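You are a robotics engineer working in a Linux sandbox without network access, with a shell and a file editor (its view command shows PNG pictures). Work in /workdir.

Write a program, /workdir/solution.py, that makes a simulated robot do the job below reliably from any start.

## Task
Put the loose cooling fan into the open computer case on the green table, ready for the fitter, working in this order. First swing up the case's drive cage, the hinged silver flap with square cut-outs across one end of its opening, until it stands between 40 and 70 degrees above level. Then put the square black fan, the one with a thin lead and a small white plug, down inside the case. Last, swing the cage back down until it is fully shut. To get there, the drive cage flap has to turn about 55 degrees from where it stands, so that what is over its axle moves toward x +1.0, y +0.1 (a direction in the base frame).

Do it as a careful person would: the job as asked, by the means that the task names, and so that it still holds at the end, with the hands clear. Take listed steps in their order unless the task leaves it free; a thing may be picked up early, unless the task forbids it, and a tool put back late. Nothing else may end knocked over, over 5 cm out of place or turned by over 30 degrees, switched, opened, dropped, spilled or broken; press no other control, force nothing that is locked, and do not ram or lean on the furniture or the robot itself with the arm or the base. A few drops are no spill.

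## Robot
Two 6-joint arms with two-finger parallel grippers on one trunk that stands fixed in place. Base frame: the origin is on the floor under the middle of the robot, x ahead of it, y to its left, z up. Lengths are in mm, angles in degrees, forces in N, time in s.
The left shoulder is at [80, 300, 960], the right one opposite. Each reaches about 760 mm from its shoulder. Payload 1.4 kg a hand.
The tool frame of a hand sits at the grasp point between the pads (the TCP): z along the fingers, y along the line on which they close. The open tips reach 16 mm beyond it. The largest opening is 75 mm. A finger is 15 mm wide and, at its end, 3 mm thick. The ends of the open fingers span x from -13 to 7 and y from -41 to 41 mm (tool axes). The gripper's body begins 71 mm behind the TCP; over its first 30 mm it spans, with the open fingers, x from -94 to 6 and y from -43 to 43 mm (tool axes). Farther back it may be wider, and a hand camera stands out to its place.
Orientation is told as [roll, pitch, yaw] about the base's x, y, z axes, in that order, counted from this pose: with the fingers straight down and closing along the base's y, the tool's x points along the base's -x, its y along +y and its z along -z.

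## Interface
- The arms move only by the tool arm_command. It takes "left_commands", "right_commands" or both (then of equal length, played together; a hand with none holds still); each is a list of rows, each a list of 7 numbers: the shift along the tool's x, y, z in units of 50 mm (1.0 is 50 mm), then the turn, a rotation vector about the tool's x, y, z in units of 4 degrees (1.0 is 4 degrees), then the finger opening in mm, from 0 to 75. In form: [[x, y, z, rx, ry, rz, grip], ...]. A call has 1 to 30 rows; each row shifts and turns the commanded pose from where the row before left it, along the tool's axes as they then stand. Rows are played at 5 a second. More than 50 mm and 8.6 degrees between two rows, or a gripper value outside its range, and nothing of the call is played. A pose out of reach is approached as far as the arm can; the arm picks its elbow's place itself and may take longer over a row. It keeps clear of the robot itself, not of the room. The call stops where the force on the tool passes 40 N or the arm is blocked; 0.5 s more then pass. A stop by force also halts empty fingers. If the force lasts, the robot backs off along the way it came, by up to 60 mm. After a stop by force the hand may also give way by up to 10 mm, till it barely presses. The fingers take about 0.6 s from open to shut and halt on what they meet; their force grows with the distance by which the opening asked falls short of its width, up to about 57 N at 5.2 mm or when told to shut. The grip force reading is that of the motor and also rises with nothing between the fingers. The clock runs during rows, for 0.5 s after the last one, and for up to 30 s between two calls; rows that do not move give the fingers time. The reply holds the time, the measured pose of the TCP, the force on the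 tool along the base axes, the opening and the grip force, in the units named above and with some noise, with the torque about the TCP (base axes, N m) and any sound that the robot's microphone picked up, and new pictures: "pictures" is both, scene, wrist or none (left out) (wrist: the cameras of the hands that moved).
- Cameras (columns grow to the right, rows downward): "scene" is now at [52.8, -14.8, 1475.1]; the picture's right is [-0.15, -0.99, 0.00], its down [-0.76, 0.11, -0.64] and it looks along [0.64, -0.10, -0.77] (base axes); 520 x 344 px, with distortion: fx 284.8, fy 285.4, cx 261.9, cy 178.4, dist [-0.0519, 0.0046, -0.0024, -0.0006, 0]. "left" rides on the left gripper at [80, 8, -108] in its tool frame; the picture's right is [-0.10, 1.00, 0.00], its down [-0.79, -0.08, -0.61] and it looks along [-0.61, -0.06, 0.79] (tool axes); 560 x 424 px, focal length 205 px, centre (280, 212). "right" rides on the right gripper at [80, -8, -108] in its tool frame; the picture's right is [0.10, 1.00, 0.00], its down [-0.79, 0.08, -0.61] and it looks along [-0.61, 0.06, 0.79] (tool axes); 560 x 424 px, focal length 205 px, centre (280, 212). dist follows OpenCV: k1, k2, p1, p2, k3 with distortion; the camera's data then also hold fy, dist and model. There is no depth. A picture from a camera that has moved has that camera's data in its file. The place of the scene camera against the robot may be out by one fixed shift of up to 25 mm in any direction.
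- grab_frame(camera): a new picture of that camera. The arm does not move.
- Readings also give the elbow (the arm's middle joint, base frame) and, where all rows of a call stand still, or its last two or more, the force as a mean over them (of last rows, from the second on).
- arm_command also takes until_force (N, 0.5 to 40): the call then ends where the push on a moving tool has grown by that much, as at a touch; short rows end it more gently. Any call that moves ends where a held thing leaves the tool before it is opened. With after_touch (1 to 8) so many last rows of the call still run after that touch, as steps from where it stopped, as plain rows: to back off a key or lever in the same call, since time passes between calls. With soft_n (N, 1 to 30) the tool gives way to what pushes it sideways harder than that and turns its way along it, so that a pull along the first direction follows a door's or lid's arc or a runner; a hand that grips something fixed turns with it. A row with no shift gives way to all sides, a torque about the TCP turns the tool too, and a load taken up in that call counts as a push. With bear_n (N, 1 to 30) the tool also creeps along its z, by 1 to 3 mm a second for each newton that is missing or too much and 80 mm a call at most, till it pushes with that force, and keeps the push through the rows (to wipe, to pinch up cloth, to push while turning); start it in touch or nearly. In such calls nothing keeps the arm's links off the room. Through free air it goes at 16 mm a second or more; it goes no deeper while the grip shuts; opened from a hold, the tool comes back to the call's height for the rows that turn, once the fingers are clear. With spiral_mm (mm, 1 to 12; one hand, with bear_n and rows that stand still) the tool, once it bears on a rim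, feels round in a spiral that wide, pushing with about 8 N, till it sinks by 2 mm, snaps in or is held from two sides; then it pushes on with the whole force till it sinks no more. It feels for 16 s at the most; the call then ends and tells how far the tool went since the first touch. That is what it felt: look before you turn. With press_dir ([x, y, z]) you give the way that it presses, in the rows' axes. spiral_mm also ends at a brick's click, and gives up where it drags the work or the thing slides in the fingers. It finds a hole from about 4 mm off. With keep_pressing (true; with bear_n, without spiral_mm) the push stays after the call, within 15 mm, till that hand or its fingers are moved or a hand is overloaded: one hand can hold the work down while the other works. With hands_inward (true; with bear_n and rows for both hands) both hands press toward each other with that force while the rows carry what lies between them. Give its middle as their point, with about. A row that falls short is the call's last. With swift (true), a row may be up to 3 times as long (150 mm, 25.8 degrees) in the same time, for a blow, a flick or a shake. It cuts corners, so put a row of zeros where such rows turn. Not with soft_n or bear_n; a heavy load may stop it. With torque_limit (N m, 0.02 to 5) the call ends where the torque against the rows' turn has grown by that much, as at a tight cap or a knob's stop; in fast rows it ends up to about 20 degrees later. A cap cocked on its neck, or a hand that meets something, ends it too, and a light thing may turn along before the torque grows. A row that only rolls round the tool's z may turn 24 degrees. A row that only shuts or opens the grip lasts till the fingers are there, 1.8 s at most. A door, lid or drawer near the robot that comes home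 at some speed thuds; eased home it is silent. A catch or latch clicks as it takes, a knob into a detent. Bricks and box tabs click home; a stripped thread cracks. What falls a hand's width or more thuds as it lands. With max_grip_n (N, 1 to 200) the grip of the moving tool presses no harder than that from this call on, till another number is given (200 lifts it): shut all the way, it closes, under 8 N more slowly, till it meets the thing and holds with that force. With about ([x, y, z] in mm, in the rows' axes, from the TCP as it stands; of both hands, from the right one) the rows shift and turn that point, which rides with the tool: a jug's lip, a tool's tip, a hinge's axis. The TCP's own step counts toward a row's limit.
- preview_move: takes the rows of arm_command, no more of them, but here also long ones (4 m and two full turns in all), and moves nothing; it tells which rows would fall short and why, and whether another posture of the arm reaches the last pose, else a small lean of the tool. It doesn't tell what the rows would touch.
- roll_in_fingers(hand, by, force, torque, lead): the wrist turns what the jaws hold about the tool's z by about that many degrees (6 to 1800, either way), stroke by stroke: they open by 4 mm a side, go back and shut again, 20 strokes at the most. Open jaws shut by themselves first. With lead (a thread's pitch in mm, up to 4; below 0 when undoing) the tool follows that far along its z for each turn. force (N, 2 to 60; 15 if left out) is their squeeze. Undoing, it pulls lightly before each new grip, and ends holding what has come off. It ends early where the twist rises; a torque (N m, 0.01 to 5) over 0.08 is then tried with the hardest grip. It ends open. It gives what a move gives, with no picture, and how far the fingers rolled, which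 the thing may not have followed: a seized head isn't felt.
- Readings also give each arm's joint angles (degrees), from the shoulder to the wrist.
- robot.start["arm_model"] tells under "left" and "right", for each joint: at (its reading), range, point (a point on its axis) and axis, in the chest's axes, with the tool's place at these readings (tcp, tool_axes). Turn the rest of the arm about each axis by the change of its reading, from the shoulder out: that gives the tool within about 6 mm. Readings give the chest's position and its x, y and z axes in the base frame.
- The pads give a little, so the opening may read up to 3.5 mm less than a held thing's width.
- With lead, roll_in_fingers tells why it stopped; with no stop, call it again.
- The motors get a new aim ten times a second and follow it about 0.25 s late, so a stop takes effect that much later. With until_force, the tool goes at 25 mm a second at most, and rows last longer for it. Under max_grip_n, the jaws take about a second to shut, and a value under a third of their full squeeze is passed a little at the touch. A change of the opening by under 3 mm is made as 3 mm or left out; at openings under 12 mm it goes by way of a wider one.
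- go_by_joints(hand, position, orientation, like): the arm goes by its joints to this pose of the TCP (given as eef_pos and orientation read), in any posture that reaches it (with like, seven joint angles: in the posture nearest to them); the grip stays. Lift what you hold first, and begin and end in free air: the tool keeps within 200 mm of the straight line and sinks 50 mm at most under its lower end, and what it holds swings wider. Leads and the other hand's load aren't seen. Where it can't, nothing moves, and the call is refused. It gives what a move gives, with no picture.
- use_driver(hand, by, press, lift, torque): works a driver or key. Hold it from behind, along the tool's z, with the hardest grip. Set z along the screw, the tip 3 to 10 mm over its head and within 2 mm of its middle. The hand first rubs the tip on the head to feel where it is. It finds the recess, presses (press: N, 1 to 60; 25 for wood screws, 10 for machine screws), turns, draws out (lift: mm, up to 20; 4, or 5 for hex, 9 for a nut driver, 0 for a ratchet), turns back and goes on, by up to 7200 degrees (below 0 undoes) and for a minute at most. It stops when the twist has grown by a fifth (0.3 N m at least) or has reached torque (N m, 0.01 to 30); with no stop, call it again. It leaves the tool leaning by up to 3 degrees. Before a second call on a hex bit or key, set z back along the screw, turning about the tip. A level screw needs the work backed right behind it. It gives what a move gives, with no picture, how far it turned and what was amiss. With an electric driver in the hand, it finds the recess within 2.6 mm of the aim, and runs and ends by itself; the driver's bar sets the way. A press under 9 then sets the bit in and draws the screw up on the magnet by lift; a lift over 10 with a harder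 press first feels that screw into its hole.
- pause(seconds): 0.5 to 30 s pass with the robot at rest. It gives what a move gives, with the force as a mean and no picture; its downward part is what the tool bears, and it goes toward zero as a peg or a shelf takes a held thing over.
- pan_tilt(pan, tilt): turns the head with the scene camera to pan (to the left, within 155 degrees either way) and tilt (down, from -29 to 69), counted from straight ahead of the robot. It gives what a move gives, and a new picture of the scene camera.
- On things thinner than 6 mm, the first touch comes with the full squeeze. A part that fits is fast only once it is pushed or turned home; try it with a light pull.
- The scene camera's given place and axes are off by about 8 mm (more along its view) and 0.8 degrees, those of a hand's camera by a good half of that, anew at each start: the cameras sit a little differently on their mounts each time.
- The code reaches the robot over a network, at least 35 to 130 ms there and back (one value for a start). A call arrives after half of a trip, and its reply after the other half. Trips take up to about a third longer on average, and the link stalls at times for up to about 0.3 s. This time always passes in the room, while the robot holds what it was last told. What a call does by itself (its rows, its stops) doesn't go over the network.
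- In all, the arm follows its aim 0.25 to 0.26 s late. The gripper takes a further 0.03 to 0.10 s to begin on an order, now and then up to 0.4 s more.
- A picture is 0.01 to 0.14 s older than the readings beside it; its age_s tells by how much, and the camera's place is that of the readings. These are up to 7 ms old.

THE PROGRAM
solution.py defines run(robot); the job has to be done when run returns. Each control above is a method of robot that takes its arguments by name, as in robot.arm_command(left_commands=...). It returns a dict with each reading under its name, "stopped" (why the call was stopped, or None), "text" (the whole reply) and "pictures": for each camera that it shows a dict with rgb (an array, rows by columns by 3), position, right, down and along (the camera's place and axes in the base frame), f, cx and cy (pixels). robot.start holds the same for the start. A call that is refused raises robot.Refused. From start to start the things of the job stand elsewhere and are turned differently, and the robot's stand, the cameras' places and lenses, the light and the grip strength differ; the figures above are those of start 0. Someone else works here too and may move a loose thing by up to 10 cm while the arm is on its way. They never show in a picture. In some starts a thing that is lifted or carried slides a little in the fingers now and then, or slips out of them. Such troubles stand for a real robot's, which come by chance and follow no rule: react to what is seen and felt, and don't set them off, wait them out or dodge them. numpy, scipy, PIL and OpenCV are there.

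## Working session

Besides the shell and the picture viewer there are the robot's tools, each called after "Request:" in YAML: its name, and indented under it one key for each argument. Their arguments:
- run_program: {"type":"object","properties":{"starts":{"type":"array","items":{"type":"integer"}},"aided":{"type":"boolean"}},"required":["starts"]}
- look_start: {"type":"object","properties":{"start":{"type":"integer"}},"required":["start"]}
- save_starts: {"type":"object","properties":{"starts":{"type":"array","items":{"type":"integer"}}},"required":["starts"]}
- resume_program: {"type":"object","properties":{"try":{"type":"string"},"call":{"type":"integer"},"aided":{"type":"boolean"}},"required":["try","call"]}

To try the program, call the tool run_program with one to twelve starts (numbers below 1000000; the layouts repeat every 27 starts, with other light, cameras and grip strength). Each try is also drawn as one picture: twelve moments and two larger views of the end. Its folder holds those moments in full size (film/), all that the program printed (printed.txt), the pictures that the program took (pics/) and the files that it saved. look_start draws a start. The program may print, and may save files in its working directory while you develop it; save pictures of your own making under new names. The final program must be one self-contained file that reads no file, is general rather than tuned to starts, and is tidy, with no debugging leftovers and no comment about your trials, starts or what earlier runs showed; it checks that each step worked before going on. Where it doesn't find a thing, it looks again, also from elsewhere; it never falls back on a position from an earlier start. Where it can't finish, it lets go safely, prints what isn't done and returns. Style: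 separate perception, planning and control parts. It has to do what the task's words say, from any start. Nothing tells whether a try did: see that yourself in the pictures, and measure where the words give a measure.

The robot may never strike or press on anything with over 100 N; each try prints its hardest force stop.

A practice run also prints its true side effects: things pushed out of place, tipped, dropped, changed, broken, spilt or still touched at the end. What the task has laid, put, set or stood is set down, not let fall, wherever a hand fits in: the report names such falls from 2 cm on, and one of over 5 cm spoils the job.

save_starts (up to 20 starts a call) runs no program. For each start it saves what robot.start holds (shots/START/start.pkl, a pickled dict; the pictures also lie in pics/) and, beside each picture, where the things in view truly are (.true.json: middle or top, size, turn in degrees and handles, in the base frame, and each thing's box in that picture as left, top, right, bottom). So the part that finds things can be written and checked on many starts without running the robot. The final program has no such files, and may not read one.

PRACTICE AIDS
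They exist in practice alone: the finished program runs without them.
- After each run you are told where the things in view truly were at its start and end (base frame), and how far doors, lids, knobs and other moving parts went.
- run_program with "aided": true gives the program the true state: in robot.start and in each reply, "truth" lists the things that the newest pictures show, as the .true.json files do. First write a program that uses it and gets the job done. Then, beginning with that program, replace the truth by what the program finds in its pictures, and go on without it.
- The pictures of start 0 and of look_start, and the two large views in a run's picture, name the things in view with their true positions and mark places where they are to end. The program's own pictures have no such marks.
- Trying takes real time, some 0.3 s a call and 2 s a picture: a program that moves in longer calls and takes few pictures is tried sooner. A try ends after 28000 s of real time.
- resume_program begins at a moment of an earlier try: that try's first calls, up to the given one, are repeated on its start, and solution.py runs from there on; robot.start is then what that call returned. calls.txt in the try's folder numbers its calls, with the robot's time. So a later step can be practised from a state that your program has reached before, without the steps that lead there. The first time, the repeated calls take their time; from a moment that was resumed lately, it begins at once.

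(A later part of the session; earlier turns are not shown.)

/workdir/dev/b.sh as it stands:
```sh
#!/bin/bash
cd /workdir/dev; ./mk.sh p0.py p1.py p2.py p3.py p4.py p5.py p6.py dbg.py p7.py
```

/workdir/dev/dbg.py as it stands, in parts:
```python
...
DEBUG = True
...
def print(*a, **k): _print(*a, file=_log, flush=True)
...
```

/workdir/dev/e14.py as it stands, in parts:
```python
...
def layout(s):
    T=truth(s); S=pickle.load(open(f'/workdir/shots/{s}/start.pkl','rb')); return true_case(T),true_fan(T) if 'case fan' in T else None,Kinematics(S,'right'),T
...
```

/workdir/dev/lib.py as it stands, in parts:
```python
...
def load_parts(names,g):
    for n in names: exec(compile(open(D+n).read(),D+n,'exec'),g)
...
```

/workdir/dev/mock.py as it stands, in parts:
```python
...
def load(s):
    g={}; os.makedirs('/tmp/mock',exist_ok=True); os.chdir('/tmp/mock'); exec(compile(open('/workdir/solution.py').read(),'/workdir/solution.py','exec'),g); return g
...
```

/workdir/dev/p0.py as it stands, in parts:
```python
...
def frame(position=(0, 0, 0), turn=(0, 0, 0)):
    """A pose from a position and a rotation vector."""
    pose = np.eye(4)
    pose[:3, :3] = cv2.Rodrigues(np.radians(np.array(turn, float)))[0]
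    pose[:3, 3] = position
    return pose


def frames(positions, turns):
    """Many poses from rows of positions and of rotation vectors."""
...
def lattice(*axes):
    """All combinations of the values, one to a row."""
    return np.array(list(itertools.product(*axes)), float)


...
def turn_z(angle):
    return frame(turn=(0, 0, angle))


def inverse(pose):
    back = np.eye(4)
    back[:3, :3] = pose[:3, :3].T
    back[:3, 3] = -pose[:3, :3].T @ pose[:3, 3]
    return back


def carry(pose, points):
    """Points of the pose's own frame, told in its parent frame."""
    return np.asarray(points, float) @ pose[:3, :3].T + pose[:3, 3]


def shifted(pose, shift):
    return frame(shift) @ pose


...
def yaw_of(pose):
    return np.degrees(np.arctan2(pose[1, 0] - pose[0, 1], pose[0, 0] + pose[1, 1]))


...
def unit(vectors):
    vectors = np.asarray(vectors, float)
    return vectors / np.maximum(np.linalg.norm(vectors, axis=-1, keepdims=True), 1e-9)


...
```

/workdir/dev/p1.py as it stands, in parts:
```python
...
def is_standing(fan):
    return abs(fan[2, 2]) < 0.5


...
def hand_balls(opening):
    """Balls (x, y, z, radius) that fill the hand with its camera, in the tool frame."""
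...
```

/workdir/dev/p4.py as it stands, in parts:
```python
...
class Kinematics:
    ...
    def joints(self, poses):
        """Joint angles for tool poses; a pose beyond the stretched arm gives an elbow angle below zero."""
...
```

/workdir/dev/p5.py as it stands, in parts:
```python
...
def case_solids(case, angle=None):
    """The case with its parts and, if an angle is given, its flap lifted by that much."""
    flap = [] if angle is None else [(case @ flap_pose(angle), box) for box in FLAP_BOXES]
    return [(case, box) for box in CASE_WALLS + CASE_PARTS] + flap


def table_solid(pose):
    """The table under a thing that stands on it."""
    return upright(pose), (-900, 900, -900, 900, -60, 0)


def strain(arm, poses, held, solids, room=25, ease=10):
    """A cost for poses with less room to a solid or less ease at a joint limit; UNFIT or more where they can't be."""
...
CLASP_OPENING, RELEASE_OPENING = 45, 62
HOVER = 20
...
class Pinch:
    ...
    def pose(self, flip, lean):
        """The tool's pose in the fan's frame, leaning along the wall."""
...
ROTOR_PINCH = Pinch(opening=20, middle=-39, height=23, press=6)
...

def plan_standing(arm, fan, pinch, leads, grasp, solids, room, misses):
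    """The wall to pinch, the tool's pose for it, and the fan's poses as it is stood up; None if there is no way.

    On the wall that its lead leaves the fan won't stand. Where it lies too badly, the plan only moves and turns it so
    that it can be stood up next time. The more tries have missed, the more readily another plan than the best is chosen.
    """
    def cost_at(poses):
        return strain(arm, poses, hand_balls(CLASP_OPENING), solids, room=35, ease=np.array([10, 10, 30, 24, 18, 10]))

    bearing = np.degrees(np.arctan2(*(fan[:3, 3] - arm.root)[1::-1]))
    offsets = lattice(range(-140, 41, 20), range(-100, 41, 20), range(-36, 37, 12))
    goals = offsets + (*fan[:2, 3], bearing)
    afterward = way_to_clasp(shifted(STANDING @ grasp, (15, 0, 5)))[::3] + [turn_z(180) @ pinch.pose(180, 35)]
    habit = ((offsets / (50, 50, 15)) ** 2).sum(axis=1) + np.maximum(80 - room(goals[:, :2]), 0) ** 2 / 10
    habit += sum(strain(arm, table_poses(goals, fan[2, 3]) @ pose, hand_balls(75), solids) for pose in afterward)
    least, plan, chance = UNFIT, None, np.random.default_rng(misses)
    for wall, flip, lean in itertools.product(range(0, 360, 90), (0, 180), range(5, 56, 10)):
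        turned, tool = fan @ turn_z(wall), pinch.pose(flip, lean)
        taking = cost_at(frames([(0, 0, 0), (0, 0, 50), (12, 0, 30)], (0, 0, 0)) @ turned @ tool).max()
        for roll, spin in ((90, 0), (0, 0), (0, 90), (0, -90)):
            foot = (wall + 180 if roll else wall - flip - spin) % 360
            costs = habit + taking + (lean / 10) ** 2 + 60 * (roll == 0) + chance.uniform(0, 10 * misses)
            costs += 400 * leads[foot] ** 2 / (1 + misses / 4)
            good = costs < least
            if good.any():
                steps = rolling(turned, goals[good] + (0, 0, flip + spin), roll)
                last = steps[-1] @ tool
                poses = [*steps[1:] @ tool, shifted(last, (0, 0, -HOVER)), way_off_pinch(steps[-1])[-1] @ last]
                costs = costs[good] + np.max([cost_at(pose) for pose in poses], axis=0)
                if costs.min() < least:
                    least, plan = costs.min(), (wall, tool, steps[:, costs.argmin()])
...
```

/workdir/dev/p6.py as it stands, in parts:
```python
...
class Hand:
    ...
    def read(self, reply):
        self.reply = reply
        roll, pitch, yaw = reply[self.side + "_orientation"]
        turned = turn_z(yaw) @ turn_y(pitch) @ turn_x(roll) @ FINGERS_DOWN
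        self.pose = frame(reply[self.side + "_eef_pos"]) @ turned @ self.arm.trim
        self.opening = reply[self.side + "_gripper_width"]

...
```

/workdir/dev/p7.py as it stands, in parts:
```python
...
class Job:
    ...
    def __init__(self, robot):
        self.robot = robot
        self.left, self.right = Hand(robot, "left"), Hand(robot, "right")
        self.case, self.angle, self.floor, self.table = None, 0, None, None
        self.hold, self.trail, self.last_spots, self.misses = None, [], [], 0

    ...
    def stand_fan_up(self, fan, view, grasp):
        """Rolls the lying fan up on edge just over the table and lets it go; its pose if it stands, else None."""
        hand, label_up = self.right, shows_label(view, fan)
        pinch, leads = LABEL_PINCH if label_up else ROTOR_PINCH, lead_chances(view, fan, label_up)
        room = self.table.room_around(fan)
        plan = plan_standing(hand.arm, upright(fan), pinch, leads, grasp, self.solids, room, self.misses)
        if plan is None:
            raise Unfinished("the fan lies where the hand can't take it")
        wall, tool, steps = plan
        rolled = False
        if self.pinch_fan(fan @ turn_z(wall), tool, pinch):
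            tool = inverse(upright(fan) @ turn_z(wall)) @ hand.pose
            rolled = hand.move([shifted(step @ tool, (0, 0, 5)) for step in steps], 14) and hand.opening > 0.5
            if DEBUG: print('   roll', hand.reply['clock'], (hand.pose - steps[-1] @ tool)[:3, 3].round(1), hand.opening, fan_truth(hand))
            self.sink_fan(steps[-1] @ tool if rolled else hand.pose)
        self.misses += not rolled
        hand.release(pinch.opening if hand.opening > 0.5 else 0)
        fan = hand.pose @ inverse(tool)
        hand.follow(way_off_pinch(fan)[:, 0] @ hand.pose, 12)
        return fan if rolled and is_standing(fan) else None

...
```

```bash
cd /workdir/dev; cat p3.py p4.py p6.py dbg.py; cat y4.py; cat e45.py
```

```text
GOOD_FIT = 0.6


def flap_wire(angle, spacing):
    """The edges that show of the flap when it is lifted by the angle, in the case's frame."""
    return Wire.from_lines(FLAP_LINES if angle < 20 else RAISED_FLAP_LINES, spacing).moved(flap_pose(angle))


def case_wire(angle, spacing):
    """The case's edges, and the flap's if its angle is known."""
    wire = Wire.from_lines(CASE_LINES, spacing)
    return wire if angle is None else wire + flap_wire(angle, spacing)


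def spot_case(view, angle):
    """Seeks the case all over the table."""
    grid = lattice(range(330, 950, 14), range(-600, 601, 14), [TABLE_HEIGHT], [0], [0], range(-36, 37, 6))
    poses = frames(grid[:, :3], grid[:, 3:])
    scores = contrast_scores(view, case_wire(angle, 30), poses, 2.5)
    fits = []
    for _ in range(3):
        pose = poses[scores.argmax()]
        prior = Prior(pose, pose @ frame((0, 0, RIM_HEIGHT)), (12, 12, 15), (1, 1, 3))
        fits.append(search(view, case_wire(angle, 8), prior, blurs=(2.5, 1.5), count=2000, kept=6))
        scores[np.linalg.norm(poses[:, :3, 3] - pose[:3, 3], axis=1) < 30] = -np.inf
    return max(fits, key=lambda fit: fit.merit)


def fit_case(view, case, angle, shift):
    """Fits the case in a hand camera's view; the camera may be off by about this shift and a few degrees."""
    return search(view, case_wire(angle, 6), Prior(case, frame(view.pose[:3, 3]), shift, 3), count=6000, kept=20)


def measure_flap(view, case):
    """The flap's angle and the share of its edges that the view bears out."""
    fits = {angle: judge(view, flap_wire(angle, 5), case) for angle in np.arange(-1, 96, 0.5)}
    angle = max(fits, key=lambda angle: fits[angle].merit)
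    return max(angle, 0), fits[angle].share


class TableMap:
    """The green table and what is on it at about this height, cell by cell, as if seen from above."""
    CELL = 4

    def __init__(self, view, height):
        rows, columns = np.arange(200, 950, self.CELL), np.arange(-850, 550, self.CELL)
        self.grid = np.stack(np.meshgrid(rows, columns, indexing="ij"), -1)
        points = np.dstack([self.grid, np.full(self.grid.shape[:2], height + 5)])
        pixels = view.project(points)
        self.shown = view.shows(pixels) & (carry(inverse(view.pose), points)[..., 2] > 20)
        red, green, blue = view.colours(pixels)
        greenish = self.shown & (green > 1.15 * red + 3) & (np.abs(blue - green) < 0.25 * green)
        light = np.percentile(green[greenish], 70) if greenish.sum() > 200 else 0
        self.view, self.dark_level = view, 0.65 * light
        self.table = greenish & (green > 0.5 * light)
        self.dark = self.shown & ~self.table & (np.maximum(red, blue) < self.dark_level)
        self.white = self.shown & (red > 1.25 * ndimage.median_filter(red, 9)) & (green > 0.9 * light)

    def is_black(self, fan):
        """Whether nearly all that shows within the fan's outline is dark."""
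        pixels = self.view.project(carry(fan, lattice(range(-38, 39, 4), range(-38, 39, 4), (0, 25))))
        red, _, blue = self.view.colours(pixels)
        dark, shown = np.maximum(red, blue) < self.dark_level, self.view.shows(pixels)
        if DEBUG: print('     black', round((dark & shown).sum() / max(shown.sum(), 1), 2))
        return (dark & shown).sum() > 0.8 * shown.sum()

    def dark_spots(self, centre, reach):
        """Places within reach of the centre where something dark of the fan's size lies, the likeliest first."""
        radius = self.CELL * np.hypot(*np.mgrid[-20:21, -20:21])
        disc, ring = radius < 38, (radius > 62) & (radius < 80)

        def share(mask, area):
            return cv2.filter2D(mask.astype(np.float32), -1, (area / area.sum()).astype(np.float32))

        scores = share(self.dark, disc) / np.maximum(share(self.shown, disc), 0.75)
        scores *= share(self.table, ring) / np.maximum(share(self.shown, ring), 0.5)
        scores *= np.linalg.norm(self.grid - centre[:2], axis=-1) < reach
        spots = []
        while len(spots) < 3 and scores.max() > 0.35:
            best = self.grid[np.unravel_index(scores.argmax(), scores.shape)]
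            if DEBUG: print('   spot', best, scores.max().round(2))
            spots.append(on_table(best))
            scores[np.linalg.norm(self.grid - best, axis=-1) < 70] = 0
        return spots

    def room_around(self, fan):
        """A function that tells for places (x, y) how far the table is bare around them.

        The fan and its lead don't count, and its white plug needs less room than other things.
        """
        bare = self.table | (np.linalg.norm(self.grid - fan[:2, 3], axis=-1) < 70)
        room = self.CELL * ndimage.distance_transform_edt(ndimage.binary_closing(bare, iterations=3))
        room = np.minimum(room, self.CELL * ndimage.distance_transform_edt(~self.white) + 25)
        return lambda places: ndimage.map_coordinates(room, (places - self.grid[0, 0]).T / self.CELL, order=1)


def fit_fan(view, near, shift, turn):
    """Fits the fan's edges near a pose, which may be off by about this shift and these turns."""
    wire = Wire.from_lines(fan_lines(carry(inverse(near), view.pose[:3, 3])), 3)
    return search(view, wire, Prior(near, near, shift, turn))


def confirm_fan(view, spot):
    """The fan's pose, lying or standing, if the view shows it close by, at the spot or elsewhere; else None."""
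    postures = [(np.eye(4), (-30, 0, 30), (2.5, 2.5, 15)), (STANDING, (-60, -35, 0, 35, 60), (4, 15, 3))]
    eye = view.pose[:3, 3]
    reach = min(280, 1.5 * (eye[2] - TABLE_HEIGHT))
    for posture, yaws, turn in postures:
        table = TableMap(view, TABLE_HEIGHT + carry(posture, FAN_MIDDLE)[2])
        for near in table.dark_spots(eye, reach) + [spot]:
            x, y, _ = eye - near[:3, 3]
            guesses = [near @ turn_z(np.degrees(np.arctan2(-x, y)) + yaw) @ posture for yaw in yaws]
            fit = max((fit_fan(view, guess, 12, turn) for guess in guesses), key=lambda fit: fit.merit)
            if DEBUG: print('  fan fit', len(_views), round(fit.share, 2), fit.shown, ps(fit.pose))
            close = np.linalg.norm((eye - fit.pose[:3, 3])[:2]) < reach
            if close and fit.share > 0.58 and fit.shown > 100 and table.is_black(fit.pose):
                return fit.pose
    return None


def shows_label(view, fan):
    """Whether the lying fan has its white label up."""
    hub, corners = (view.sample(view.tone, view.project(carry(fan, lattice((-r, r), (-r, r), [25])))) for r in (7, 30))
    if DEBUG: print('     label', (np.median(hub) - np.median(corners)).round(2))
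    return np.median(hub) - np.median(corners) > 0.5


def lead_chances(view, fan, label_up):
    """For each wall of the lying fan, told by the turn that brings it to -y, how likely the lead leaves it."""
    x, _, z = carry(TURNED_OVER if label_up else np.eye(4), LEAD_ROOT)
    strip = lattice(x + np.arange(-9, 9.1, 1), np.arange(-43, -52, -1), [z]).reshape(19, 9, 3)
    view.cover(carry(fan, box_corners(FAN_BOX)), 1)
    chances = {}
    for wall in range(0, 360, 90):
        pixels = view.project(carry(fan @ turn_z(wall), strip))
        tone = view.sample(view.tone, pixels)[:, view.shows(pixels).all(axis=0)][:, :2]
        dips = (np.minimum(tone[:-8], tone[8:]) - tone[4:-4]).max(axis=0)
        chances[wall] = float(dips.mean() > 0.15) if len(dips) else None
        if DEBUG: print('     lead', wall, dips.round(2))
    hidden = 0.1 if 1 in chances.values() else 0.5
    return {wall: hidden if chance is None else chance for wall, chance in chances.items()}


def floor_picture(view, case):
    """The log colours of the case's floor, 2 mm to a cell as if seen from above; NaN where it doesn't show."""
    points = lattice(range(-160, 140, 2), range(-170, 70, 2), [35]).reshape(150, 120, 3)
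    pixels = view.project(carry(case, points))
    colours = cv2.GaussianBlur(view.sample(view.rgb.astype(np.float32), pixels), (0, 0), 1.2)
    return np.where(view.shows(pixels)[..., None], np.log(colours + 0.25 * colours.mean()), np.nan)


def fan_has_come(before, after):
    """Whether a solid patch of nearly the fan's size differs between two pictures of the case's floor."""
    change = after - before
    changed = np.linalg.norm(change - np.nanmedian(change, axis=(0, 1)), axis=2) > 0.3
    if DEBUG: print('change', ndimage.uniform_filter(changed.astype(float), 30, mode="constant").max().round(2))
    return ndimage.uniform_filter(changed.astype(float), 30, mode="constant").max() > 0.6


def fit_fingers(view, opening):
    """Fits the fingers' outline in a view whose pose is given in the tool frame."""
    wire = Wire.from_lines(finger_lines(opening), 2)
    return search(view, wire, Prior(np.eye(4), view.pose, (4, 4, 6), 0.4), blurs=(4, 2.5, 1.5), kept=8)


# ----------------------------------------------------------------------------------------------
# Planning
# ----------------------------------------------------------------------------------------------

def tool_poses(positions, headings, tilts, roll):
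    """Tool poses whose fingers lean from straight down by the tilt toward the heading."""
    leaning = frames((0, 0, 0), np.outer(tilts, (0, -1, 0))) @ FINGERS_DOWN @ turn_z(roll)
    return frames(positions, np.outer(headings, (0, 0, 1))) @ leaning


def tool_pose(position, heading, tilt, roll):
    return tool_poses(position, [heading], [tilt], roll)[0]


class Kinematics:
    """An arm as heading, three link pitches in its plane, and the tool's side lean and roll.

    The trim is the turn from the tool's pose by the joints' readings to its pose as found by sight.
    """

    def __init__(self, start, side):
        model = start["arm_model"][side]
        chest = frame(start["chest position"])
        chest[:3, :3] = np.array(start["chest axes"]).T
        points, axes = carry(chest, model["point"]), np.array(model["axis"]) @ chest[:3, :3].T
        tool = chest @ frame(model["tcp"])
        tool[:3, :3] = chest[:3, :3] @ np.array(model["tool_axes"]).T
        wrist = points[5] + axes[5] * ((points[6] - points[5]) @ axes[5])
        self.trim = np.eye(4)
        self.wrist_in_tool = carry(inverse(tool), wrist)
        self.root = np.array([*points[0][:2], points[1][2]])
        self.lengths = np.linalg.norm(np.diff([self.root, *points[[1, 3, 4]], wrist], axis=0), axis=1)
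        used = [0, 1, 3, 4, 5, 6]
        limits = np.array(model["range"])[used] - np.array(model["at"])[used, None]
        limits[0] = np.sort(limits[0] * np.sign(axes[0][2]))
        self.limits = limits + self.joints(tool[None])[0][:, None]
        self.limits[2, 0], self.limits[4] = 15, (-82, 82)

    def joints(self, poses):
        """Joint angles for tool poses; a pose beyond the stretched arm gives an elbow angle below zero."""
        poses = poses @ inverse(self.trim)
        wrist = poses[:, :3, :3] @ self.wrist_in_tool + poses[:, :3, 3] - self.root
        heading = np.arctan2(wrist[:, 1], wrist[:, 0])
        ahead = np.stack([np.cos(heading), np.sin(heading), 0 * heading], axis=1)
        left = np.cross((0, 0, 1), ahead)
        fingers = poses[:, :3, 2]
        pitch = np.pi - np.arctan2((fingers * ahead).sum(axis=1), -fingers[:, 2])
        lean = np.arcsin(np.clip((fingers * left).sum(axis=1), -1, 1))
        below = ahead * np.cos(pitch)[:, None] - np.outer(np.sin(pitch), (0, 0, 1))
        roll = np.arctan2(-(below * poses[:, :3, 1]).sum(axis=1), (below * poses[:, :3, 0]).sum(axis=1))
        offset, upper, fore, hand = self.lengths
        out = np.hypot(wrist[:, 0], wrist[:, 1]) - offset - hand * np.sin(pitch)
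        up = wrist[:, 2] - hand * np.cos(pitch)
        cosine = (out ** 2 + up ** 2 - upper ** 2 - fore ** 2) / (2 * upper * fore)
        bend = np.arccos(np.clip(cosine, -1, 1))
        shoulder = np.arctan2(out, up) - np.arctan2(fore * np.sin(bend), upper + fore * np.cos(bend))
        elbow = bend - np.sqrt(2 * np.maximum(cosine - 1, 0))
        return np.degrees(np.stack([heading, shoulder, elbow, pitch - shoulder - bend, lean, roll], axis=1))

    def links(self, joints):
        """Elbow, end of the forearm and wrist for rows of joint angles."""
        angles = np.radians(joints)
        pitches = np.hstack([np.full((len(joints), 1), np.pi / 2), np.cumsum(angles[:, 1:4], axis=1)])
        out = np.cumsum(self.lengths * np.sin(pitches), axis=1)
        up = np.cumsum(self.lengths * np.cos(pitches), axis=1)
        points = np.stack([out * np.cos(angles[:, :1]), out * np.sin(angles[:, :1]), up], axis=-1)
        return self.root + points[:, 1:]

    def pose(self, joints):
        wrist = self.links(joints[None])[0, -1]
        turned = turn_z(joints[0]) @ turn_y(joints[1:4].sum()) @ turn_x(-joints[4]) @ turn_z(joints[5])
        return frame(wrist) @ turned @ frame(-self.wrist_in_tool) @ self.trim

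    def slacks(self, poses):
        """For each tool pose, the degrees that each joint has left to its nearer limit."""
        joints = self.joints(poses)
        return np.minimum(joints - self.limits[:, 0], self.limits[:, 1] - joints)

    def sweep(self, start, goal, arch=0):
        """Tool poses from one pose to another with the joints moving evenly and the shoulder arching up."""
        first, last = self.joints(np.array([start, goal]))
        shares = np.linspace(0, 1, int((np.abs(last - first).max() + 2 * arch) / 6) + 2)[1:-1]
        lift = np.array([0, arch, 0, 0, 0, 0])
        return [self.pose(first + (last - first) * s - lift * np.sin(np.pi * s)) for s in shares] + [goal]

    def balls(self, poses, held):
        """Balls that fill forearm and wrist, and those given in the tool frame, at each tool pose."""
        elbow, bend, wrist = np.moveaxis(self.links(self.joints(poses)), 1, 0)
        left = unit(np.cross((0, 0, 1), wrist - self.root))
        ahead = np.cross(unit(wrist - bend), left)
        arm = [elbow + share * (bend - elbow) for share in (0.4, 0.6, 0.8, 1)] + [wrist + 70 * ahead]
        hand = held[:, :3] @ np.swapaxes(poses[:, :3, :3], 1, 2) + poses[:, None, :3, 3]
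        return np.concatenate([hand, np.stack(arm, axis=1)], axis=1), np.append(held[:, 3], [42] * len(arm))


def clearances(balls, solids):
    """For each solid, a pose and a box, and each set of balls, the least distance between them."""
    centres, radii = balls
    points = centres.reshape(-1, 3).T.astype(np.float32)
    least = []
    for pose, box in solids:
        low, high = np.array(box[0::2]), np.array(box[1::2])
        back = inverse(pose @ frame((low + high) / 2)).astype(np.float32)
        beyond = np.abs(back[:3, :3] @ points + back[:3, 3:]) - np.float32((high - low) / 2)[:, None]
        distance = np.sqrt((np.maximum(beyond, 0) ** 2).sum(axis=0)) + np.minimum(beyond.max(axis=0), 0)
        least.append((distance.reshape(centres.shape[:2]) - radii).min(axis=1))
    return np.array(least)


# ----------------------------------------------------------------------------------------------
# Control
# ----------------------------------------------------------------------------------------------

class Hand:
    """Moves one hand by absolute poses and keeps its latest readings.

    pose is where the tool is, aim where it is told to be, and grasp its pose in the frame of a fan that it holds.
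    """

    def __init__(self, robot, side):
        self.robot, self.side = robot, side
        self.arm = Kinematics(robot.start, side)
        self.read(robot.start)
        self.aim, self.grip, self.grasp = self.pose, 75.0, None
        self.stated_mount = inverse(self.pose) @ View.stated_pose(robot.start["pictures"][side])
        self.mount, self.mount_share = self.stated_mount, 0.55

    def read(self, reply):
        self.reply = reply
        roll, pitch, yaw = reply[self.side + "_orientation"]
        turned = turn_z(yaw) @ turn_y(pitch) @ turn_x(roll) @ FINGERS_DOWN
        self.pose = frame(reply[self.side + "_eef_pos"]) @ turned @ self.arm.trim
        self.opening = reply[self.side + "_gripper_width"]

    def set_trim(self, trim):
        change = inverse(self.arm.trim) @ trim
        self.arm.trim, self.pose, self.aim = trim, self.pose @ change, self.aim @ change

    def align(self, seen, known):
        """Trims the readings so that a thing seen is turned as it is known to be; gives its pose then."""
        thing = inverse(self.pose) @ seen
        self.set_trim(self.arm.trim @ frame(turn=rotation_vector(inverse(self.pose) @ known @ inverse(thing))))
        return self.pose @ thing

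    def play(self, rows, **options):
        """Plays rows in as many calls as needed; false if the robot stopped them or fell short."""
        for first in range(0, len(rows), 30):
            commands = {self.side + "_commands": [[float(x) for x in row] for row in rows[first:first + 30]]}
            self.read(self.robot.arm_command(**commands, **options))
            if DEBUG: note_reply(self)
            if self.reply["stopped"] or "out of reach" in self.reply["text"]:
                if DEBUG: print('STOPPED', self.side, self.reply["stopped"], self.reply[self.side + '_force'])
                self.aim = self.pose
                if not self.reply["stopped"]:
                    self.anchor()
                return False
        return True

    def anchor(self):
        """Makes the measured pose the commanded one, which isn't known after a row that fell short."""
        names = "eef_pos", "orientation", "joint angles"
        position, orientation, joints = (list(self.reply[f"{self.side}_{name}"]) for name in names)
        with contextlib.suppress(self.robot.Refused):
            self.read(self.robot.go_by_joints(hand=self.side, position=position, orientation=orientation, like=joints))
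        if DEBUG: print('anchored', self.reply['clock'], ps(inverse(self.aim) @ self.pose))

    def move(self, way, stride=35, grip=None, **options):
        """Leads the commanded pose through the poses of the way, stride mm a row at the most."""
        self.grip = self.grip if grip is None else grip
        rows = []
        for goal in way:
            start = self.aim
            distance, angle = gap(start, goal)
            count = int(max(distance / stride, angle / min(8, 0.4 * stride))) + 1
            for i in range(count):
                pose = blend(start, goal, (i + 1) / count)
                step = self.arm.trim @ inverse(self.aim) @ pose @ inverse(self.arm.trim)
                rows.append([*step[:3, 3] / 50, *rotation_vector(step) / 4, self.grip])
                self.aim = pose
        return self.play(rows, **options)

    def wait(self, rows=1, grip=None, **options):
        self.grip = self.grip if grip is None else grip
        return self.play([[0] * 6 + [self.grip]] * rows, **options)

    def follow(self, way, stride, leash=45, gains=(1, 1, 1, 1, 1, 1)):
        """Goes from pose to pose, making up for the tool's trailing; false if something holds it back.

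        The gains tell how much of the trailing is made up for, along and about the tool's axes.
        """
        for goal in way:
            lag = inverse(self.pose) @ self.aim
            lead = frame(lag[:3, 3] * gains[:3], rotation_vector(lag) * gains[3:])
            if not self.move([goal @ lead], stride) or gap(self.pose, self.aim)[0] > leash:
                return False
        return True

    def settle(self, goal, within=1.5, stride=15):
        """Corrects the command until the readings are at the goal; false if something holds it back."""
        for _ in range(4):
            if max(gap(self.pose, goal)) > within and not self.follow([goal], stride):
                return False
        return True

    def travel(self, goal, solids, grip=None):
        """Takes the empty hand through free air to the goal; false if it was stopped."""
        return self.move(way_across(self.arm, self.aim, goal, hand_balls(75), solids), grip=grip)

    def relax(self):
        """Stops pressing."""
        self.move([self.pose], 15)

    def release(self, opening):
        self.relax()
        self.wait(5, grip=opening)

    def draw_back(self, back, up):
        """Stops pressing, then goes back along the fingers and upward."""
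        self.move([self.pose, shifted(self.pose @ frame((0, 0, -back)), (0, 0, up))], 15)

    def look(self):
        """A view from the hand's camera with the hand and a held fan masked."""
        self.wait(pictures="wrist")
        view = View(self.reply["pictures"][self.side], self.pose @ self.mount)
        for hull in hand_hulls(self.opening):
            view.cover(carry(self.pose, hull))
        if self.grasp is not None:
            view.cover(carry(self.pose @ inverse(self.grasp), box_corners(FAN_BOX)), 8)
        if DEBUG: note_view(self, view)
        return view

    def calibrate(self):
        """Finds how the camera sits on the hand from the fingers' outline, unless that is known well."""
        if self.mount_share < 0.85:
            self.wait(pictures="wrist")
            fit = fit_fingers(View(self.reply["pictures"][self.side], self.stated_mount), self.opening)
            if DEBUG: print('calib', self.side, round(fit.share, 2), fit.pose[:3, 3].round(1))
            if fit.share > self.mount_share:
                self.mount, self.mount_share = inverse(fit.pose) @ self.stated_mount, fit.share




import pickle
np.set_printoptions(suppress=True, linewidth=200)
def tr(rep): return {t['name']: t for t in rep.get('truth', [])}
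def keep(name, x): pickle.dump(x, open(name + '.pkl', 'wb'))
def st(h, tag='', goal=None):
    T = tr(h.reply); g = h.aim if goal is None else goal
    f = T.get('case fan', {})
    print(tag, h.reply['clock'], 'p', h.pose[:3, 3].round(1), 'err', (h.pose[:3, 3] - g[:3, 3]).round(1), rotation_vector(h.pose @ inverse(g)).round(1), 'F', h.reply[h.side + '_force'], 'w', h.opening, h.reply[h.side + '_grip_force'],
          '| fan', f.get('centre'), f.get('yaw'), f.get('tilt'), 'rotor', T.get('fan rotor', {}).get('now'), 'flap', T.get('drive cage flap', {}).get('now'), h.reply['stopped'] or '')
def true_fan(T): f = T['case fan']; return frame((*f['centre'][:2], f['foot_top_z'][1] - 25), (0, 0, f['yaw']))
def true_case(T): f = T['computer case']; return frame((*f['centre'][:2], 780), (0, 0, f['yaw'] + 90))
DEBUG = True
_log = open("log.txt", "w"); _print = print
def print(*a, **k): _print(*a, file=_log, flush=True)
_views = []
def note_view(h, view):
    _views.append(1); keep('v%02d' % len(_views), dict(pictures={h.side: h.reply['pictures'][h.side]}, pose=view.pose, free=view.free, tool=h.pose, truth=tr(h.reply), opening=h.opening))
def note_scene(reply, view):
    _views.append(1); keep('v%02d' % len(_views), dict(pictures={'scene': reply['pictures']['scene']}, pose=view.pose, free=view.free, truth=tr(reply)))
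def ps(P): return f"{P[:3, 3].round(1)}{rotation_vector(P).round(1)}"
def flap_now(h): return tr(h.reply).get('drive cage flap', {}).get('now')
_j = open('joints.txt', 'w')
def note_reply(h):
    a, p = h.arm.joints(np.array([h.aim, h.pose])); _print(int(h.side == 'right'), h.reply['clock'], int(bool(h.reply['stopped'])), h.opening, *a.round(3), *p.round(3), *h.reply[h.side + '_force'], file=_j, flush=True)
    t = h.reply['text']
    for w in ('thud', 'click', 'sound', 'short', 'reach'):
        for line in t.split('\n'):
            if w in line.lower(): print('  TEXT', h.reply['clock'], line[:160])
def fan_truth(h):
    T = tr(h.reply); f = T.get('case fan'); p = T.get('fan plug')
    return (f"true {f['centre']} y{f['yaw']} t{f['tilt']} z{np.array(f['foot_top_z']) - 780}" if f else '') + (f" plug {p['centre']}" if p else '')
_case = []
def held_truth(job):
    h = job.right; grasp = h.grasp; T = tr(h.reply); f = T.get('case fan'); p = T.get('fan plug'); F = inverse(job.case) @ h.pose @ inverse(grasp)
    if 'computer case' in T: _case[:] = [true_case(T)]
    s = f"fan {carry(F, FAN_MIDDLE).round()} t{np.degrees(np.arccos(F[2, 2])):.0f}"
    if f and _case: s += f" true {carry(inverse(_case[0]), f['centre']).round()} t{f['tilt']} z{np.array(f['foot_top_z']) - 780}"
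    if p and _case: s += f" plug {carry(inverse(_case[0]), p['centre']).round()}"
    return s
def note_carry(job, pose, free):
    h = job.right; m = fan_middle(job.case, h.pose, h.grasp)
    if h.reply.get('truth') is not None and m[2] < 125 and in_case(job.case, h.pose, 0):
        h.wait(pictures='wrist'); print('     low', held_truth(job), 'foot est', carry(inverse(job.case) @ h.pose @ inverse(h.grasp), box_corners(FAN_BOX))[:, 2].min().round(), 'F', h.reply['right_force'])
    print('   carry', h.reply['clock'], m.round(), 'err', (h.pose - pose)[:3, 3].round(), 'lag', round(gap(h.pose, h.aim)[0]), 'w', h.opening, '' if free else 'HELD')
def run(robot):
    pics = {s: robot.grab_frame(camera=s)['pictures'][s] for s in ('left', 'right')}
    S0 = pickle.load(open(f'/workdir/shots/{LAYOUT}/start.pkl', 'rb')); S = dict(robot.pause(seconds=0.5)); S['pictures'] = pics
    for k in ('arm_model', 'chest position', 'chest axes'): S[k] = S0[k]
    class R: start = S; arm_command = robot.arm_command; go_by_joints = robot.go_by_joints; Refused = robot.Refused; pan_tilt = robot.pan_tilt
    job = Job(R); job.angle = 55; job.left.anchor(); job.right.anchor(); job.left.calibrate(); job.right.calibrate()
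    job.find_case(); job.set_flap(55, 10); job.put_fan_in(); job.shut_cage()
from e14 import *
load_parts(['p3.py'],globals()); DEBUG=False
import e14
cache=pickle.load(open('holds.pkl','rb')); rng=np.random.default_rng(1); n=0; res=[]
for s in range(27):
    C,F0,K,T=layout(s); g=cache[s]
    edge=T.get('top blue drawer cabinet drawer',T.get('top grey drawer cabinet drawer'))
    for k in range(5):
        while True:
            a=rng.uniform(0,2*np.pi); d=rng.uniform(50,100); F=shifted(F0,(d*np.cos(a),d*np.sin(a),0))@turn_z(rng.uniform(-30,30))
            loc=carry(inverse(C),F[:3,3])
            if loc[1]<-188-62 and loc[0]>-200: break
        room=lambda p: np.where(carry(inverse(C),np.column_stack([p,p[:,0]*0]))[:,0]>min(-120,loc[0]-1),80,40)
        steps=0; pl=True
        while steps<4:
            pl=plan_standing(K,F,ROTOR_PINCH,{0:1,90:0,180:0,270:0},g,case_solids(C,57)+[table_solid(F)],room,0); steps+=1
            if pl is None or is_standing(pl[2][-1]): break
            F=shifted(pl[2][-1]@turn_z(-pl[0]),(0,0,-HOVER))
        res.append(steps if pl else 0)
        if pl is None or steps>2: print(s,'steps',steps,'ok' if pl else 'NONE',loc.round(),F[:2,3].round(),'dist',np.linalg.norm((F[:3,3]-K.root)[:2]).round())
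print(np.bincount(res))
```

```bash
cd /workdir/dev; cat e14.py | head -40; cat > e46.py <<'EOF'
from e14 import *
load_parts(['p3.py'],globals()); DEBUG=False
import e14
cache=pickle.load(open('holds.pkl','rb'))
for s in range(27):
    C,F0,K,T=layout(s)
    print(s, F0[:2,3].round(), 'dist', np.linalg.norm((F0[:3,3]-K.root)[:2]).round(), 'loc', carry(inverse(C),F0[:3,3]).round(), 'root', K.root.round(), 'left dist', np.linalg.norm(F0[:2,3]-K.root[:2]*(1,-1)).round())
EOF
python3 e46.py
```

```text
from lib import *
import time,sys; import numpy; numpy.set_printoptions(suppress=True,linewidth=200)
load_parts(['p0.py','p1.py','p2.py','p4.py','p5.py'],globals()); DEBUG=False
def truth(s):
    T={}
    for c in ['scene','right','left']:
        for t in json.load(open(f'/workdir/shots/{s}/pics/000_{c}.true.json'))['things']: T.setdefault(t['name'],t)
    return T
def true_fan(T): f = T['case fan']; return frame((*f['centre'][:2], 780), (0, 0, f['yaw']))
def true_case(T): f = T['computer case']; return frame((*f['centre'][:2], 780), (0, 0, f['yaw'] + 90))
def layout(s):
    T=truth(s); S=pickle.load(open(f'/workdir/shots/{s}/start.pkl','rb')); return true_case(T),true_fan(T) if 'case fan' in T else None,Kinematics(S,'right'),T
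if __name__=='__main__':
  for s in range(27):
    C,F,K,T=layout(s)
    if F is None: print(s,'nofan'); continue
    g=plan_grasp(K,F,C,57)
    if g is None: print(s,'nograsp'); continue
    H=RIM_HEIGHT+LEAD_HANG
    wu,cu=way_up(K,F@g,g,case_solids(C,57)+[table_solid(F)],H-12)
    wi,ci=way_in(K,C,57,g,H)
    f=lambda P:(carry(inverse(C)@P@inverse(g),FAN_MIDDLE).round().astype(int).tolist(),round(np.degrees(np.arccos((P@inverse(g))[2,2]))))
    cl=clearances(K.balls(np.array(wi),loaded_balls(g)),case_solids(C,57)).min(axis=0)
    print(s,C[:2,3].round(),'fan',f(F@g)[0][:2],'up',round(cu),f(wu[-1]),'in',round(ci),f(wi[0]),f(wi[-1]),'slack',K.slack(K.joints(np.array(wi))).min().round(),'clear',cl.min().round())
0 [ 552. -289.] dist 492.0 loc [-150. -313.    0.] root [  60. -300.  960.] left dist 767.0
1 [ 535. -217.] dist 482.0 loc [-143. -307.    0.] root [  60. -300.  960.] left dist 702.0
2 [564. -46.] dist 564.0 loc [  11. -357.    0.] root [  60. -300.  960.] left dist 611.0
3 [ 597. -178.] dist 551.0 loc [ -88. -260.    0.] root [  60. -300.  960.] left dist 719.0
4 [ 611. -174.] dist 565.0 loc [ -29. -300.    0.] root [  60. -300.  960.] left dist 727.0
5 [ 664. -275.] dist 605.0 loc [ -21. -357.    0.] root [  60. -300.  960.] left dist 834.0
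6 [579.   2.] dist 601.0 loc [  65. -295.    0.] root [  60. -300.  960.] left dist 599.0
7 [ 565. -172.] dist 521.0 loc [-120. -254.    0.] root [  60. -300.  960.] left dist 691.0
8 [ 556. -230.] dist 501.0 loc [-127. -263.    0.] root [  60. -300.  960.] left dist 726.0
9 [ 583. -299.] dist 523.0 loc [ -52. -381.    0.] root [  60. -300.  960.] left dist 795.0
10 [ 562. -203.] dist 511.0 loc [-123. -285.    0.] root [  60. -300.  960.] left dist 711.0
11 [ 667. -295.] dist 607.0 loc [ -18. -377.    0.] root [  60. -300.  960.] left dist 850.0
12 [ 670. -184.] dist 621.0 loc [  44. -314.    0.] root [  60. -300.  960.] left dist 779.0
13 [ 600. -128.] dist 567.0 loc [ -62. -275.    0.] root [  60. -300.  960.] left dist 689.0
14 [ 494. -224.] dist 441.0 loc [-141. -256.    0.] root [  60. -300.  960.] left dist 680.0
15 [ 490. -212.] dist 439.0 loc [-145. -294.    0.] root [  60. -300.  960.] left dist 669.0
16 [ 518. -163.] dist 478.0 loc [-116. -313.    0.] root [  60. -300.  960.] left dist 651.0
17 [ 586. -117.] dist 557.0 loc [  81. -417.    0.] root [  60. -300.  960.] left dist 671.0
18 [ 676. -173.] dist 629.0 loc [  -9. -305.    0.] root [  60. -300.  960.] left dist 777.0
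19 [ 600. -161.] dist 557.0 loc [ -71. -307.    0.] root [  60. -300.  960.] left dist 710.0
20 [ 681. -243.] dist 624.0 loc [  -4. -325.    0.] root [  60. -300.  960.] left dist 825.0
21 [ 631. -270.] dist 572.0 loc [  -6. -338.    0.] root [  60. -300.  960.] left dist 807.0
22 [ 526. -285.] dist 466.0 loc [-148. -353.    0.] root [  60. -300.  960.] left dist 748.0
23 [ 677. -320.] dist 618.0 loc [  10. -435.    0.] root [  60. -300.  960.] left dist 875.0
24 [ 630. -125.] dist 596.0 loc [ -36. -296.    0.] root [  60. -300.  960.] left dist 711.0
25 [ 539. -208.] dist 488.0 loc [ -96. -290.    0.] root [  60. -300.  960.] left dist 698.0
26 [ 589. -122.] dist 558.0 loc [ -46. -254.    0.] root [  60. -300.  960.] left dist 677.0
```

```bash
cd /workdir/dev; cat > e47.py <<'EOF'
from e14 import *
load_parts(['p3.py'],globals()); DEBUG=False
import e14
cache=pickle.load(open('holds.pkl','rb'))
s=20
C,F0,K,T=layout(s); g=cache[s]
print(K.lengths, K.limits, K.wrist_in_tool)
u=unit((F0[:3,3]-K.root)*(1,1,0))
for d in (640,660,680,700,720):
  F=frame((*(K.root+u*d)[:2],780),(0,0,np.degrees(np.arctan2(u[1],u[0]))))
  solids=case_solids(C,57)+[table_solid(F)]
  for yaw in (0,20,45):
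    best=[]
    for wall, flip, lean in itertools.product(range(0, 360, 90), (0, 180), range(5, 80, 10)):
        turned, tool = F@turn_z(yaw) @ turn_z(wall), ROTOR_PINCH.pose(flip, lean)
        poses=frames([(0, 0, 0), (0, 0, 50), (12, 0, 30)], (0, 0, 0)) @ turned @ tool
        c=strain(K, poses, hand_balls(CLASP_OPENING), solids, room=35, ease=np.array([10, 10, 30, 24, 18, 10])).max()
        best.append((round(c),wall,flip,lean,K.joints(poses)[0].round().tolist()))
    print(d,yaw,sorted(best)[:2])
EOF
python3 e47.py
```

```text
[ 20.         264.03630432 252.30897725  74.03458798] [[-147.99965495  173.00034505]
 [ -88.02608641  117.97391359]
 [  15.          161.26464662]
 [ -74.24236177  101.75763823]
 [ -82.           82.        ]
 [-117.99710889  118.00289111]] [ -43.94352644   -0.03397996 -166.32549154]
640 0 [(9, 0, 0, 55, [1.0, 55.0, 63.0, 7.0, 4.0, -2.0]), (9, 180, 180, 55, [10.0, 55.0, 63.0, 7.0, -4.0, 2.0])]
640 20 [(5, 180, 180, 45, [6.0, 59.0, 48.0, 30.0, 14.0, -14.0]), (9, 0, 0, 55, [-3.0, 62.0, 50.0, 17.0, 23.0, -17.0])]
640 45 [(9, 180, 180, 55, [-1.0, 59.0, 53.0, 27.0, 40.0, -36.0]), (9, 270, 0, 55, [11.0, 59.0, 53.0, 27.0, -40.0, 36.0])]
660 0 [(9, 0, 0, 55, [1.0, 60.0, 53.0, 12.0, 3.0, -2.0]), (9, 180, 180, 55, [9.0, 60.0, 53.0, 12.0, -3.0, 2.0])]
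660 20 [(9, 180, 180, 55, [5.0, 58.0, 56.0, 12.0, 17.0, -12.0]), (37, 0, 0, 55, [-3.0, 68.0, 38.0, 23.0, 23.0, -17.0])]
660 45 [(20, 270, 0, 55, [11.0, 64.0, 42.0, 32.0, -40.0, 35.0]), (21, 180, 180, 55, [-1.0, 65.0, 42.0, 32.0, 40.0, -35.0])]
680 0 [(15, 180, 180, 55, [9.0, 66.0, 43.0, 17.0, -3.0, 2.0]), (16, 0, 0, 55, [1.0, 66.0, 43.0, 17.0, 3.0, -2.0])]
680 20 [(9, 180, 180, 55, [5.0, 64.0, 46.0, 17.0, 17.0, -12.0]), (1041, 0, 0, 65, [-4.0, 69.0, 44.0, 6.0, 26.0, -13.0])]
680 45 [(1041, 180, 180, 65, [-2.0, 67.0, 45.0, 16.0, 46.0, -29.0]), (1042, 270, 0, 65, [13.0, 67.0, 45.0, 16.0, -46.0, 29.0])]
700 0 [(1041, 0, 0, 65, [1.0, 67.0, 49.0, -0.0, 4.0, -2.0]), (1041, 180, 180, 65, [9.0, 67.0, 49.0, -0.0, -4.0, 2.0])]
700 20 [(72, 180, 180, 55, [5.0, 70.0, 33.0, 24.0, 17.0, -12.0]), (1041, 180, 180, 65, [4.0, 65.0, 51.0, 0.0, 19.0, -9.0])]
700 45 [(1059, 180, 180, 65, [-2.0, 73.0, 32.0, 22.0, 46.0, -29.0]), (1060, 270, 0, 65, [13.0, 73.0, 32.0, 22.0, -46.0, 29.0])]
720 0 [(1048, 0, 0, 65, [1.0, 72.0, 37.0, 6.0, 4.0, -2.0]), (1048, 180, 180, 65, [9.0, 72.0, 37.0, 6.0, -4.0, 2.0])]
720 20 [(1044, 180, 180, 65, [4.0, 71.0, 40.0, 6.0, 19.0, -9.0]), (1097, 180, 180, 75, [3.0, 70.0, 52.0, -16.0, 21.0, -6.0])]
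720 45 [(1116, 180, 180, 75, [-3.0, 78.0, 31.0, 5.0, 51.0, -19.0]), (1136, 270, 0, 75, [14.0, 78.0, 31.0, 5.0, -51.0, 19.0])]
```

```bash
cd /workdir/dev; cat > e48.py <<'EOF'
from e14 import *
load_parts(['p3.py'],globals()); DEBUG=False
import e14
cache=pickle.load(open('holds.pkl','rb')); rng=np.random.default_rng(1); n=0; res=[]
for s in range(27):
    C,F0,K,T=layout(s); g=cache[s]
    for k in range(5):
        while True:
            a=rng.uniform(0,2*np.pi); d=rng.uniform(50,100); F=shifted(F0,(d*np.cos(a),d*np.sin(a),0))@turn_z(rng.uniform(-30,30))
            loc=carry(inverse(C),F[:3,3])
            if loc[1]<-188-62 and loc[0]>-200: break
        if np.linalg.norm((F[:3,3]-K.root)[:2])>410: continue
        room=lambda p: np.where(carry(inverse(C),np.column_stack([p,p[:,0]*0]))[:,0]>min(-120,loc[0]-1),80,40)
        steps=0; pl=True; DEBUG=True
        print('---',s,loc.round(),F[:2,3].round(),yaw_of(F).round(), 'case', C[:2,3].round(), yaw_of(C).round())
        while steps<4:
            pl=plan_standing(K,F,ROTOR_PINCH,{0:1,90:0,180:0,270:0},g,case_solids(C,57)+[table_solid(F)],room,0); steps+=1
            if pl is None or is_standing(pl[2][-1]): break
            F=shifted(pl[2][-1]@turn_z(-pl[0]),(0,0,-HOVER)); print(F[:2,3].round(),yaw_of(F).round())
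EOF
python3 e48.py
```

```text
--- 14 [-186. -299.    0.] [ 449. -267.] 21.0 case [635.  32.] 0.0
[ 449. -287.] 95.0
[ 449. -287.] 92.0
[ 449. -287.] 92.0
[ 449. -287.] 92.0
--- 15 [-199. -346.    0.] [ 436. -264.] 92.0 case [635.  82.] 0.0
[ 436. -264.] 95.0
[ 436. -264.] 95.0
[ 436. -264.] 95.0
[ 436. -264.] 95.0
```

```bash
cd /workdir/dev; python3 - <<'EOF'
import re
s=open('p5.py').read()
s=s.replace("offsets = lattice(range(-140, 41, 20), range(-100, 41, 20), range(-36, 37, 12))","offsets = lattice(range(-140, 101, 20), range(-100, 41, 20), range(-36, 37, 12))")
s=s.replace("def plan_standing(arm, fan, pinch, leads, grasp, solids, room, misses):","def plan_standing(arm, fan, pinch, leads, grasp, solids, room, tries):")
s=s.replace("""    that it can be stood up next time. The more tries have missed, the more readily another plan than the best is chosen.
""","""    that it can be stood up next time. The more tries came before, the more readily another plan is chosen.
""")
s=s.replace("np.random.default_rng(misses)","np.random.default_rng(tries)")
s=s.replace("costs = habit + taking + (lean / 10) ** 2 + 60 * (roll == 0) + chance.uniform(0, 10 * misses)","costs = habit + taking + (lean / 10) ** 2 + (60 + 20 * tries) * (roll == 0) + chance.uniform(0, 10 * tries)")
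s=s.replace("(1 + misses / 4)","(1 + tries / 4)")
open('p5.py','w').write(s)
s=open('p7.py').read()
s=s.replace("self.hold, self.trail, self.last_spots, self.misses = None, [], [], 0","self.hold, self.trail, self.last_spots, self.tries = None, [], [], 0")
s=s.replace("room, self.misses)","room, self.tries)")
s=s.replace("        self.misses += not rolled\n","        self.tries += 1\n")
open('p7.py','w').write(s)
EOF
grep -n "misses" p*.py; sed -i 's/room,0); steps+=1/room,steps); steps+=1/' e48.py e45.py; python3 e48.py; time python3 e45.py
```

```text
--- 14 [-186. -299.    0.] [ 449. -267.] 21.0 case [635.  32.] 0.0
[ 449. -287.] 95.0
--- 15 [-199. -346.    0.] [ 436. -264.] 92.0 case [635.  82.] 0.0
12 steps 1 NONE [ 130. -327.    0.] [ 755. -204.] dist 702.0
18 steps 1 NONE [  42. -272.    0.] [ 727. -140.] dist 686.0
20 steps 1 NONE [  77. -371.    0.] [ 762. -289.] dist 702.0
23 steps 1 NONE [  95. -475.    0.] [ 762. -360.] dist 704.0
[  4 119  12]
real	0m30.913s
user	0m30.609s
sys	0m0.480s
```

```bash
cd /workdir/dev; ./b.sh; (echo "LAYOUT = 24"; cat y4.py) >> ../solution.py; tail -12 ../solution.py | cut -c1-150; cat sm.sh
```

```text
        except (Unfinished, robot.Refused) as problem:
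            print(f"Not done: {'; '.join(name for name, _ in steps[number:])}. Reason: {problem}.")
            job.give_up()
            return
LAYOUT = 24
def run(robot):
    pics = {s: robot.grab_frame(camera=s)['pictures'][s] for s in ('left', 'right')}
    S0 = pickle.load(open(f'/workdir/shots/{LAYOUT}/start.pkl', 'rb')); S = dict(robot.pause(seconds=0.5)); S['pictures'] = pics
    for k in ('arm_model', 'chest position', 'chest axes'): S[k] = S0[k]
    class R: start = S; arm_command = robot.arm_command; go_by_joints = robot.go_by_joints; Refused = robot.Refused; pan_tilt = robot.pan_tilt
    job = Job(R); job.angle = 55; job.left.anchor(); job.right.anchor(); job.left.calibrate(); job.right.calibrate()
    job.find_case(); job.set_flap(55, 10); job.put_fan_in(); job.shut_cage()
#!/bin/bash
cd /workdir/runs; for r in $1*; do echo "== $r"; grep "^hold \|standing\|STOP\|^down\|^out\|Not\|change\|HELD\|clasped\|pinched\|Error\|sunk\|out of reach" $r/log.txt | grep -v "STOPPED right None" | sed 's/right hand out of reach, approached as far as the arm can://' | cut -c1-${2:-125}; done
```

Request:
resume_program:
  try: "037_start24"
  call: 76
  aided: true

```text
start 24: the program ran to its end; ended at 394 s after 144 calls; force stops 0; side effects: none; picture: runs/046_start24/film.png
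truly, at the start (base frame, mm): drive cage flap middle [770.0, 144.0, 932.0], turned to -0.0 degrees (shut 0.0, open 95.0); case fan middle [630.0, -125.0, 792.0], turned 68.0 degrees; computer case middle [681.0, 169.0, 860.0], turned -93.0 degrees; power supply fan rotor middle [521.0, 299.0, 883.0], turned to 0.0 degrees (shut 0.0, open 360.0); fan plug middle [620.0, -254.0, 782.0], turned 180.0 degrees; card slot cover middle [503.0, 68.0, 841.0], turned -93.0 degrees; processor fan rotor middle [609.0, 152.0, 844.0], turned to -0.0 degrees (shut 0.0, open 360.0); fan rotor middle [630.0, -125.0, 794.0], turned to -0.0 degrees (shut 0.0, open 360.0); fan lead middle [677.0, -204.0, 782.0]; low-profile memory module middle [682.0, 149.0, 805.0], turned -93.0 degrees; kitchen scale middle [680.0, 470.0, 789.0], turned -90.0 degrees; dust brush middle [827.0, -360.0, 786.0], turned -180.0 degrees
truly, at the end (base frame, mm): drive cage flap middle [770.0, 144.0, 932.0], turned to -0.0 degrees (shut 0.0, open 95.0); case fan middle [578.0, 93.0, 839.0], turned -9.0 degrees; computer case middle [681.0, 169.0, 860.0], turned -93.0 degrees; power supply fan rotor middle [521.0, 299.0, 883.0], turned to 0.0 degrees (shut 0.0, open 360.0)
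truly, parts that move: drive cage flap turns from 0 (shut) to 95 (open) degrees: -0 at the start, -0 to 55.5 on the way, -0 at the end; power supply fan rotor turns from 0 (shut) to 360 (open) degrees: 0 at the start, 0 to 0 on the way, 0 at the end; processor fan rotor turns from 0 (shut) to 360 (open) degrees: -0 at the start, -0 to -0 on the way, 0 at the end; fan rotor turns from 0 (shut) to 360 (open) degrees: -0 at the start, -5.1 to 11.2 on the way, 10.2 at the end; kitchen scale tare button slides from 0 (shut) to 2 (open) mm: -0 at the start, -0 to -0 on the way, -0 at the end; top grey drawer cabinet drawer slides from 0 (shut) to 315 (open) mm: 0 at the start, 0 to 0 on the way, 0 at the end; top blue drawer cabinet drawer slides from 0 (shut) to 315 (open) mm: 0 at the start, 0 to 0 on the way, 0 at the end; second blue drawer cabinet drawer slides from 0 (shut) to 315 (open) mm: 0 at the start, 0 to 0 on the way, 0 at the end
```

```bash
cd /workdir/dev; ./sm.sh 046 150; grep -n "label\|lead" ../runs/046_start24/log.txt | head -20
```

```text
== 046_start24
standing 16 90 180 35 roll 90 0 foot 270 0.0 [ 40.  40. -12.] [ -5.  67.  67. -44.  58.  90.] [60.]
pinched 1.4 [ 0.5 -0.3 -0.1] [-2.1 -0.1 -5.9]
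   sunk 198.8 23 [1.  0.  6.7] [ 0.4 -2.1 -9.5] 1.4 true [646.0, -165.0, 825.0] y-6.0 t90 z[ 5. 85.]
hold (-25, 56, 0) [  59. 3239.   62.   62.   63.   66.]
clasped 24.6 [-1.   0.4  1.2][-0.1 -0.   0.1]
   carry 298.5 [-70. -93.  71.] err [ 9.  5. 26.] lag 52 w 24.3 HELD
down 0 1 fan [-70. -93.  71.] t87 true [-80. -98.  72.] t87 z[ 23. 121.]
out true [578.0, 93.0, 839.0] y-9.0 t113 z[ 15. 103.]
change 0.93
18:     label 0.71
19:     lead 0 [0. 0.]
20:     lead 90 [0.6  0.63]
21:     lead 180 []
22:     lead 270 [-0.01 -0.01]
```

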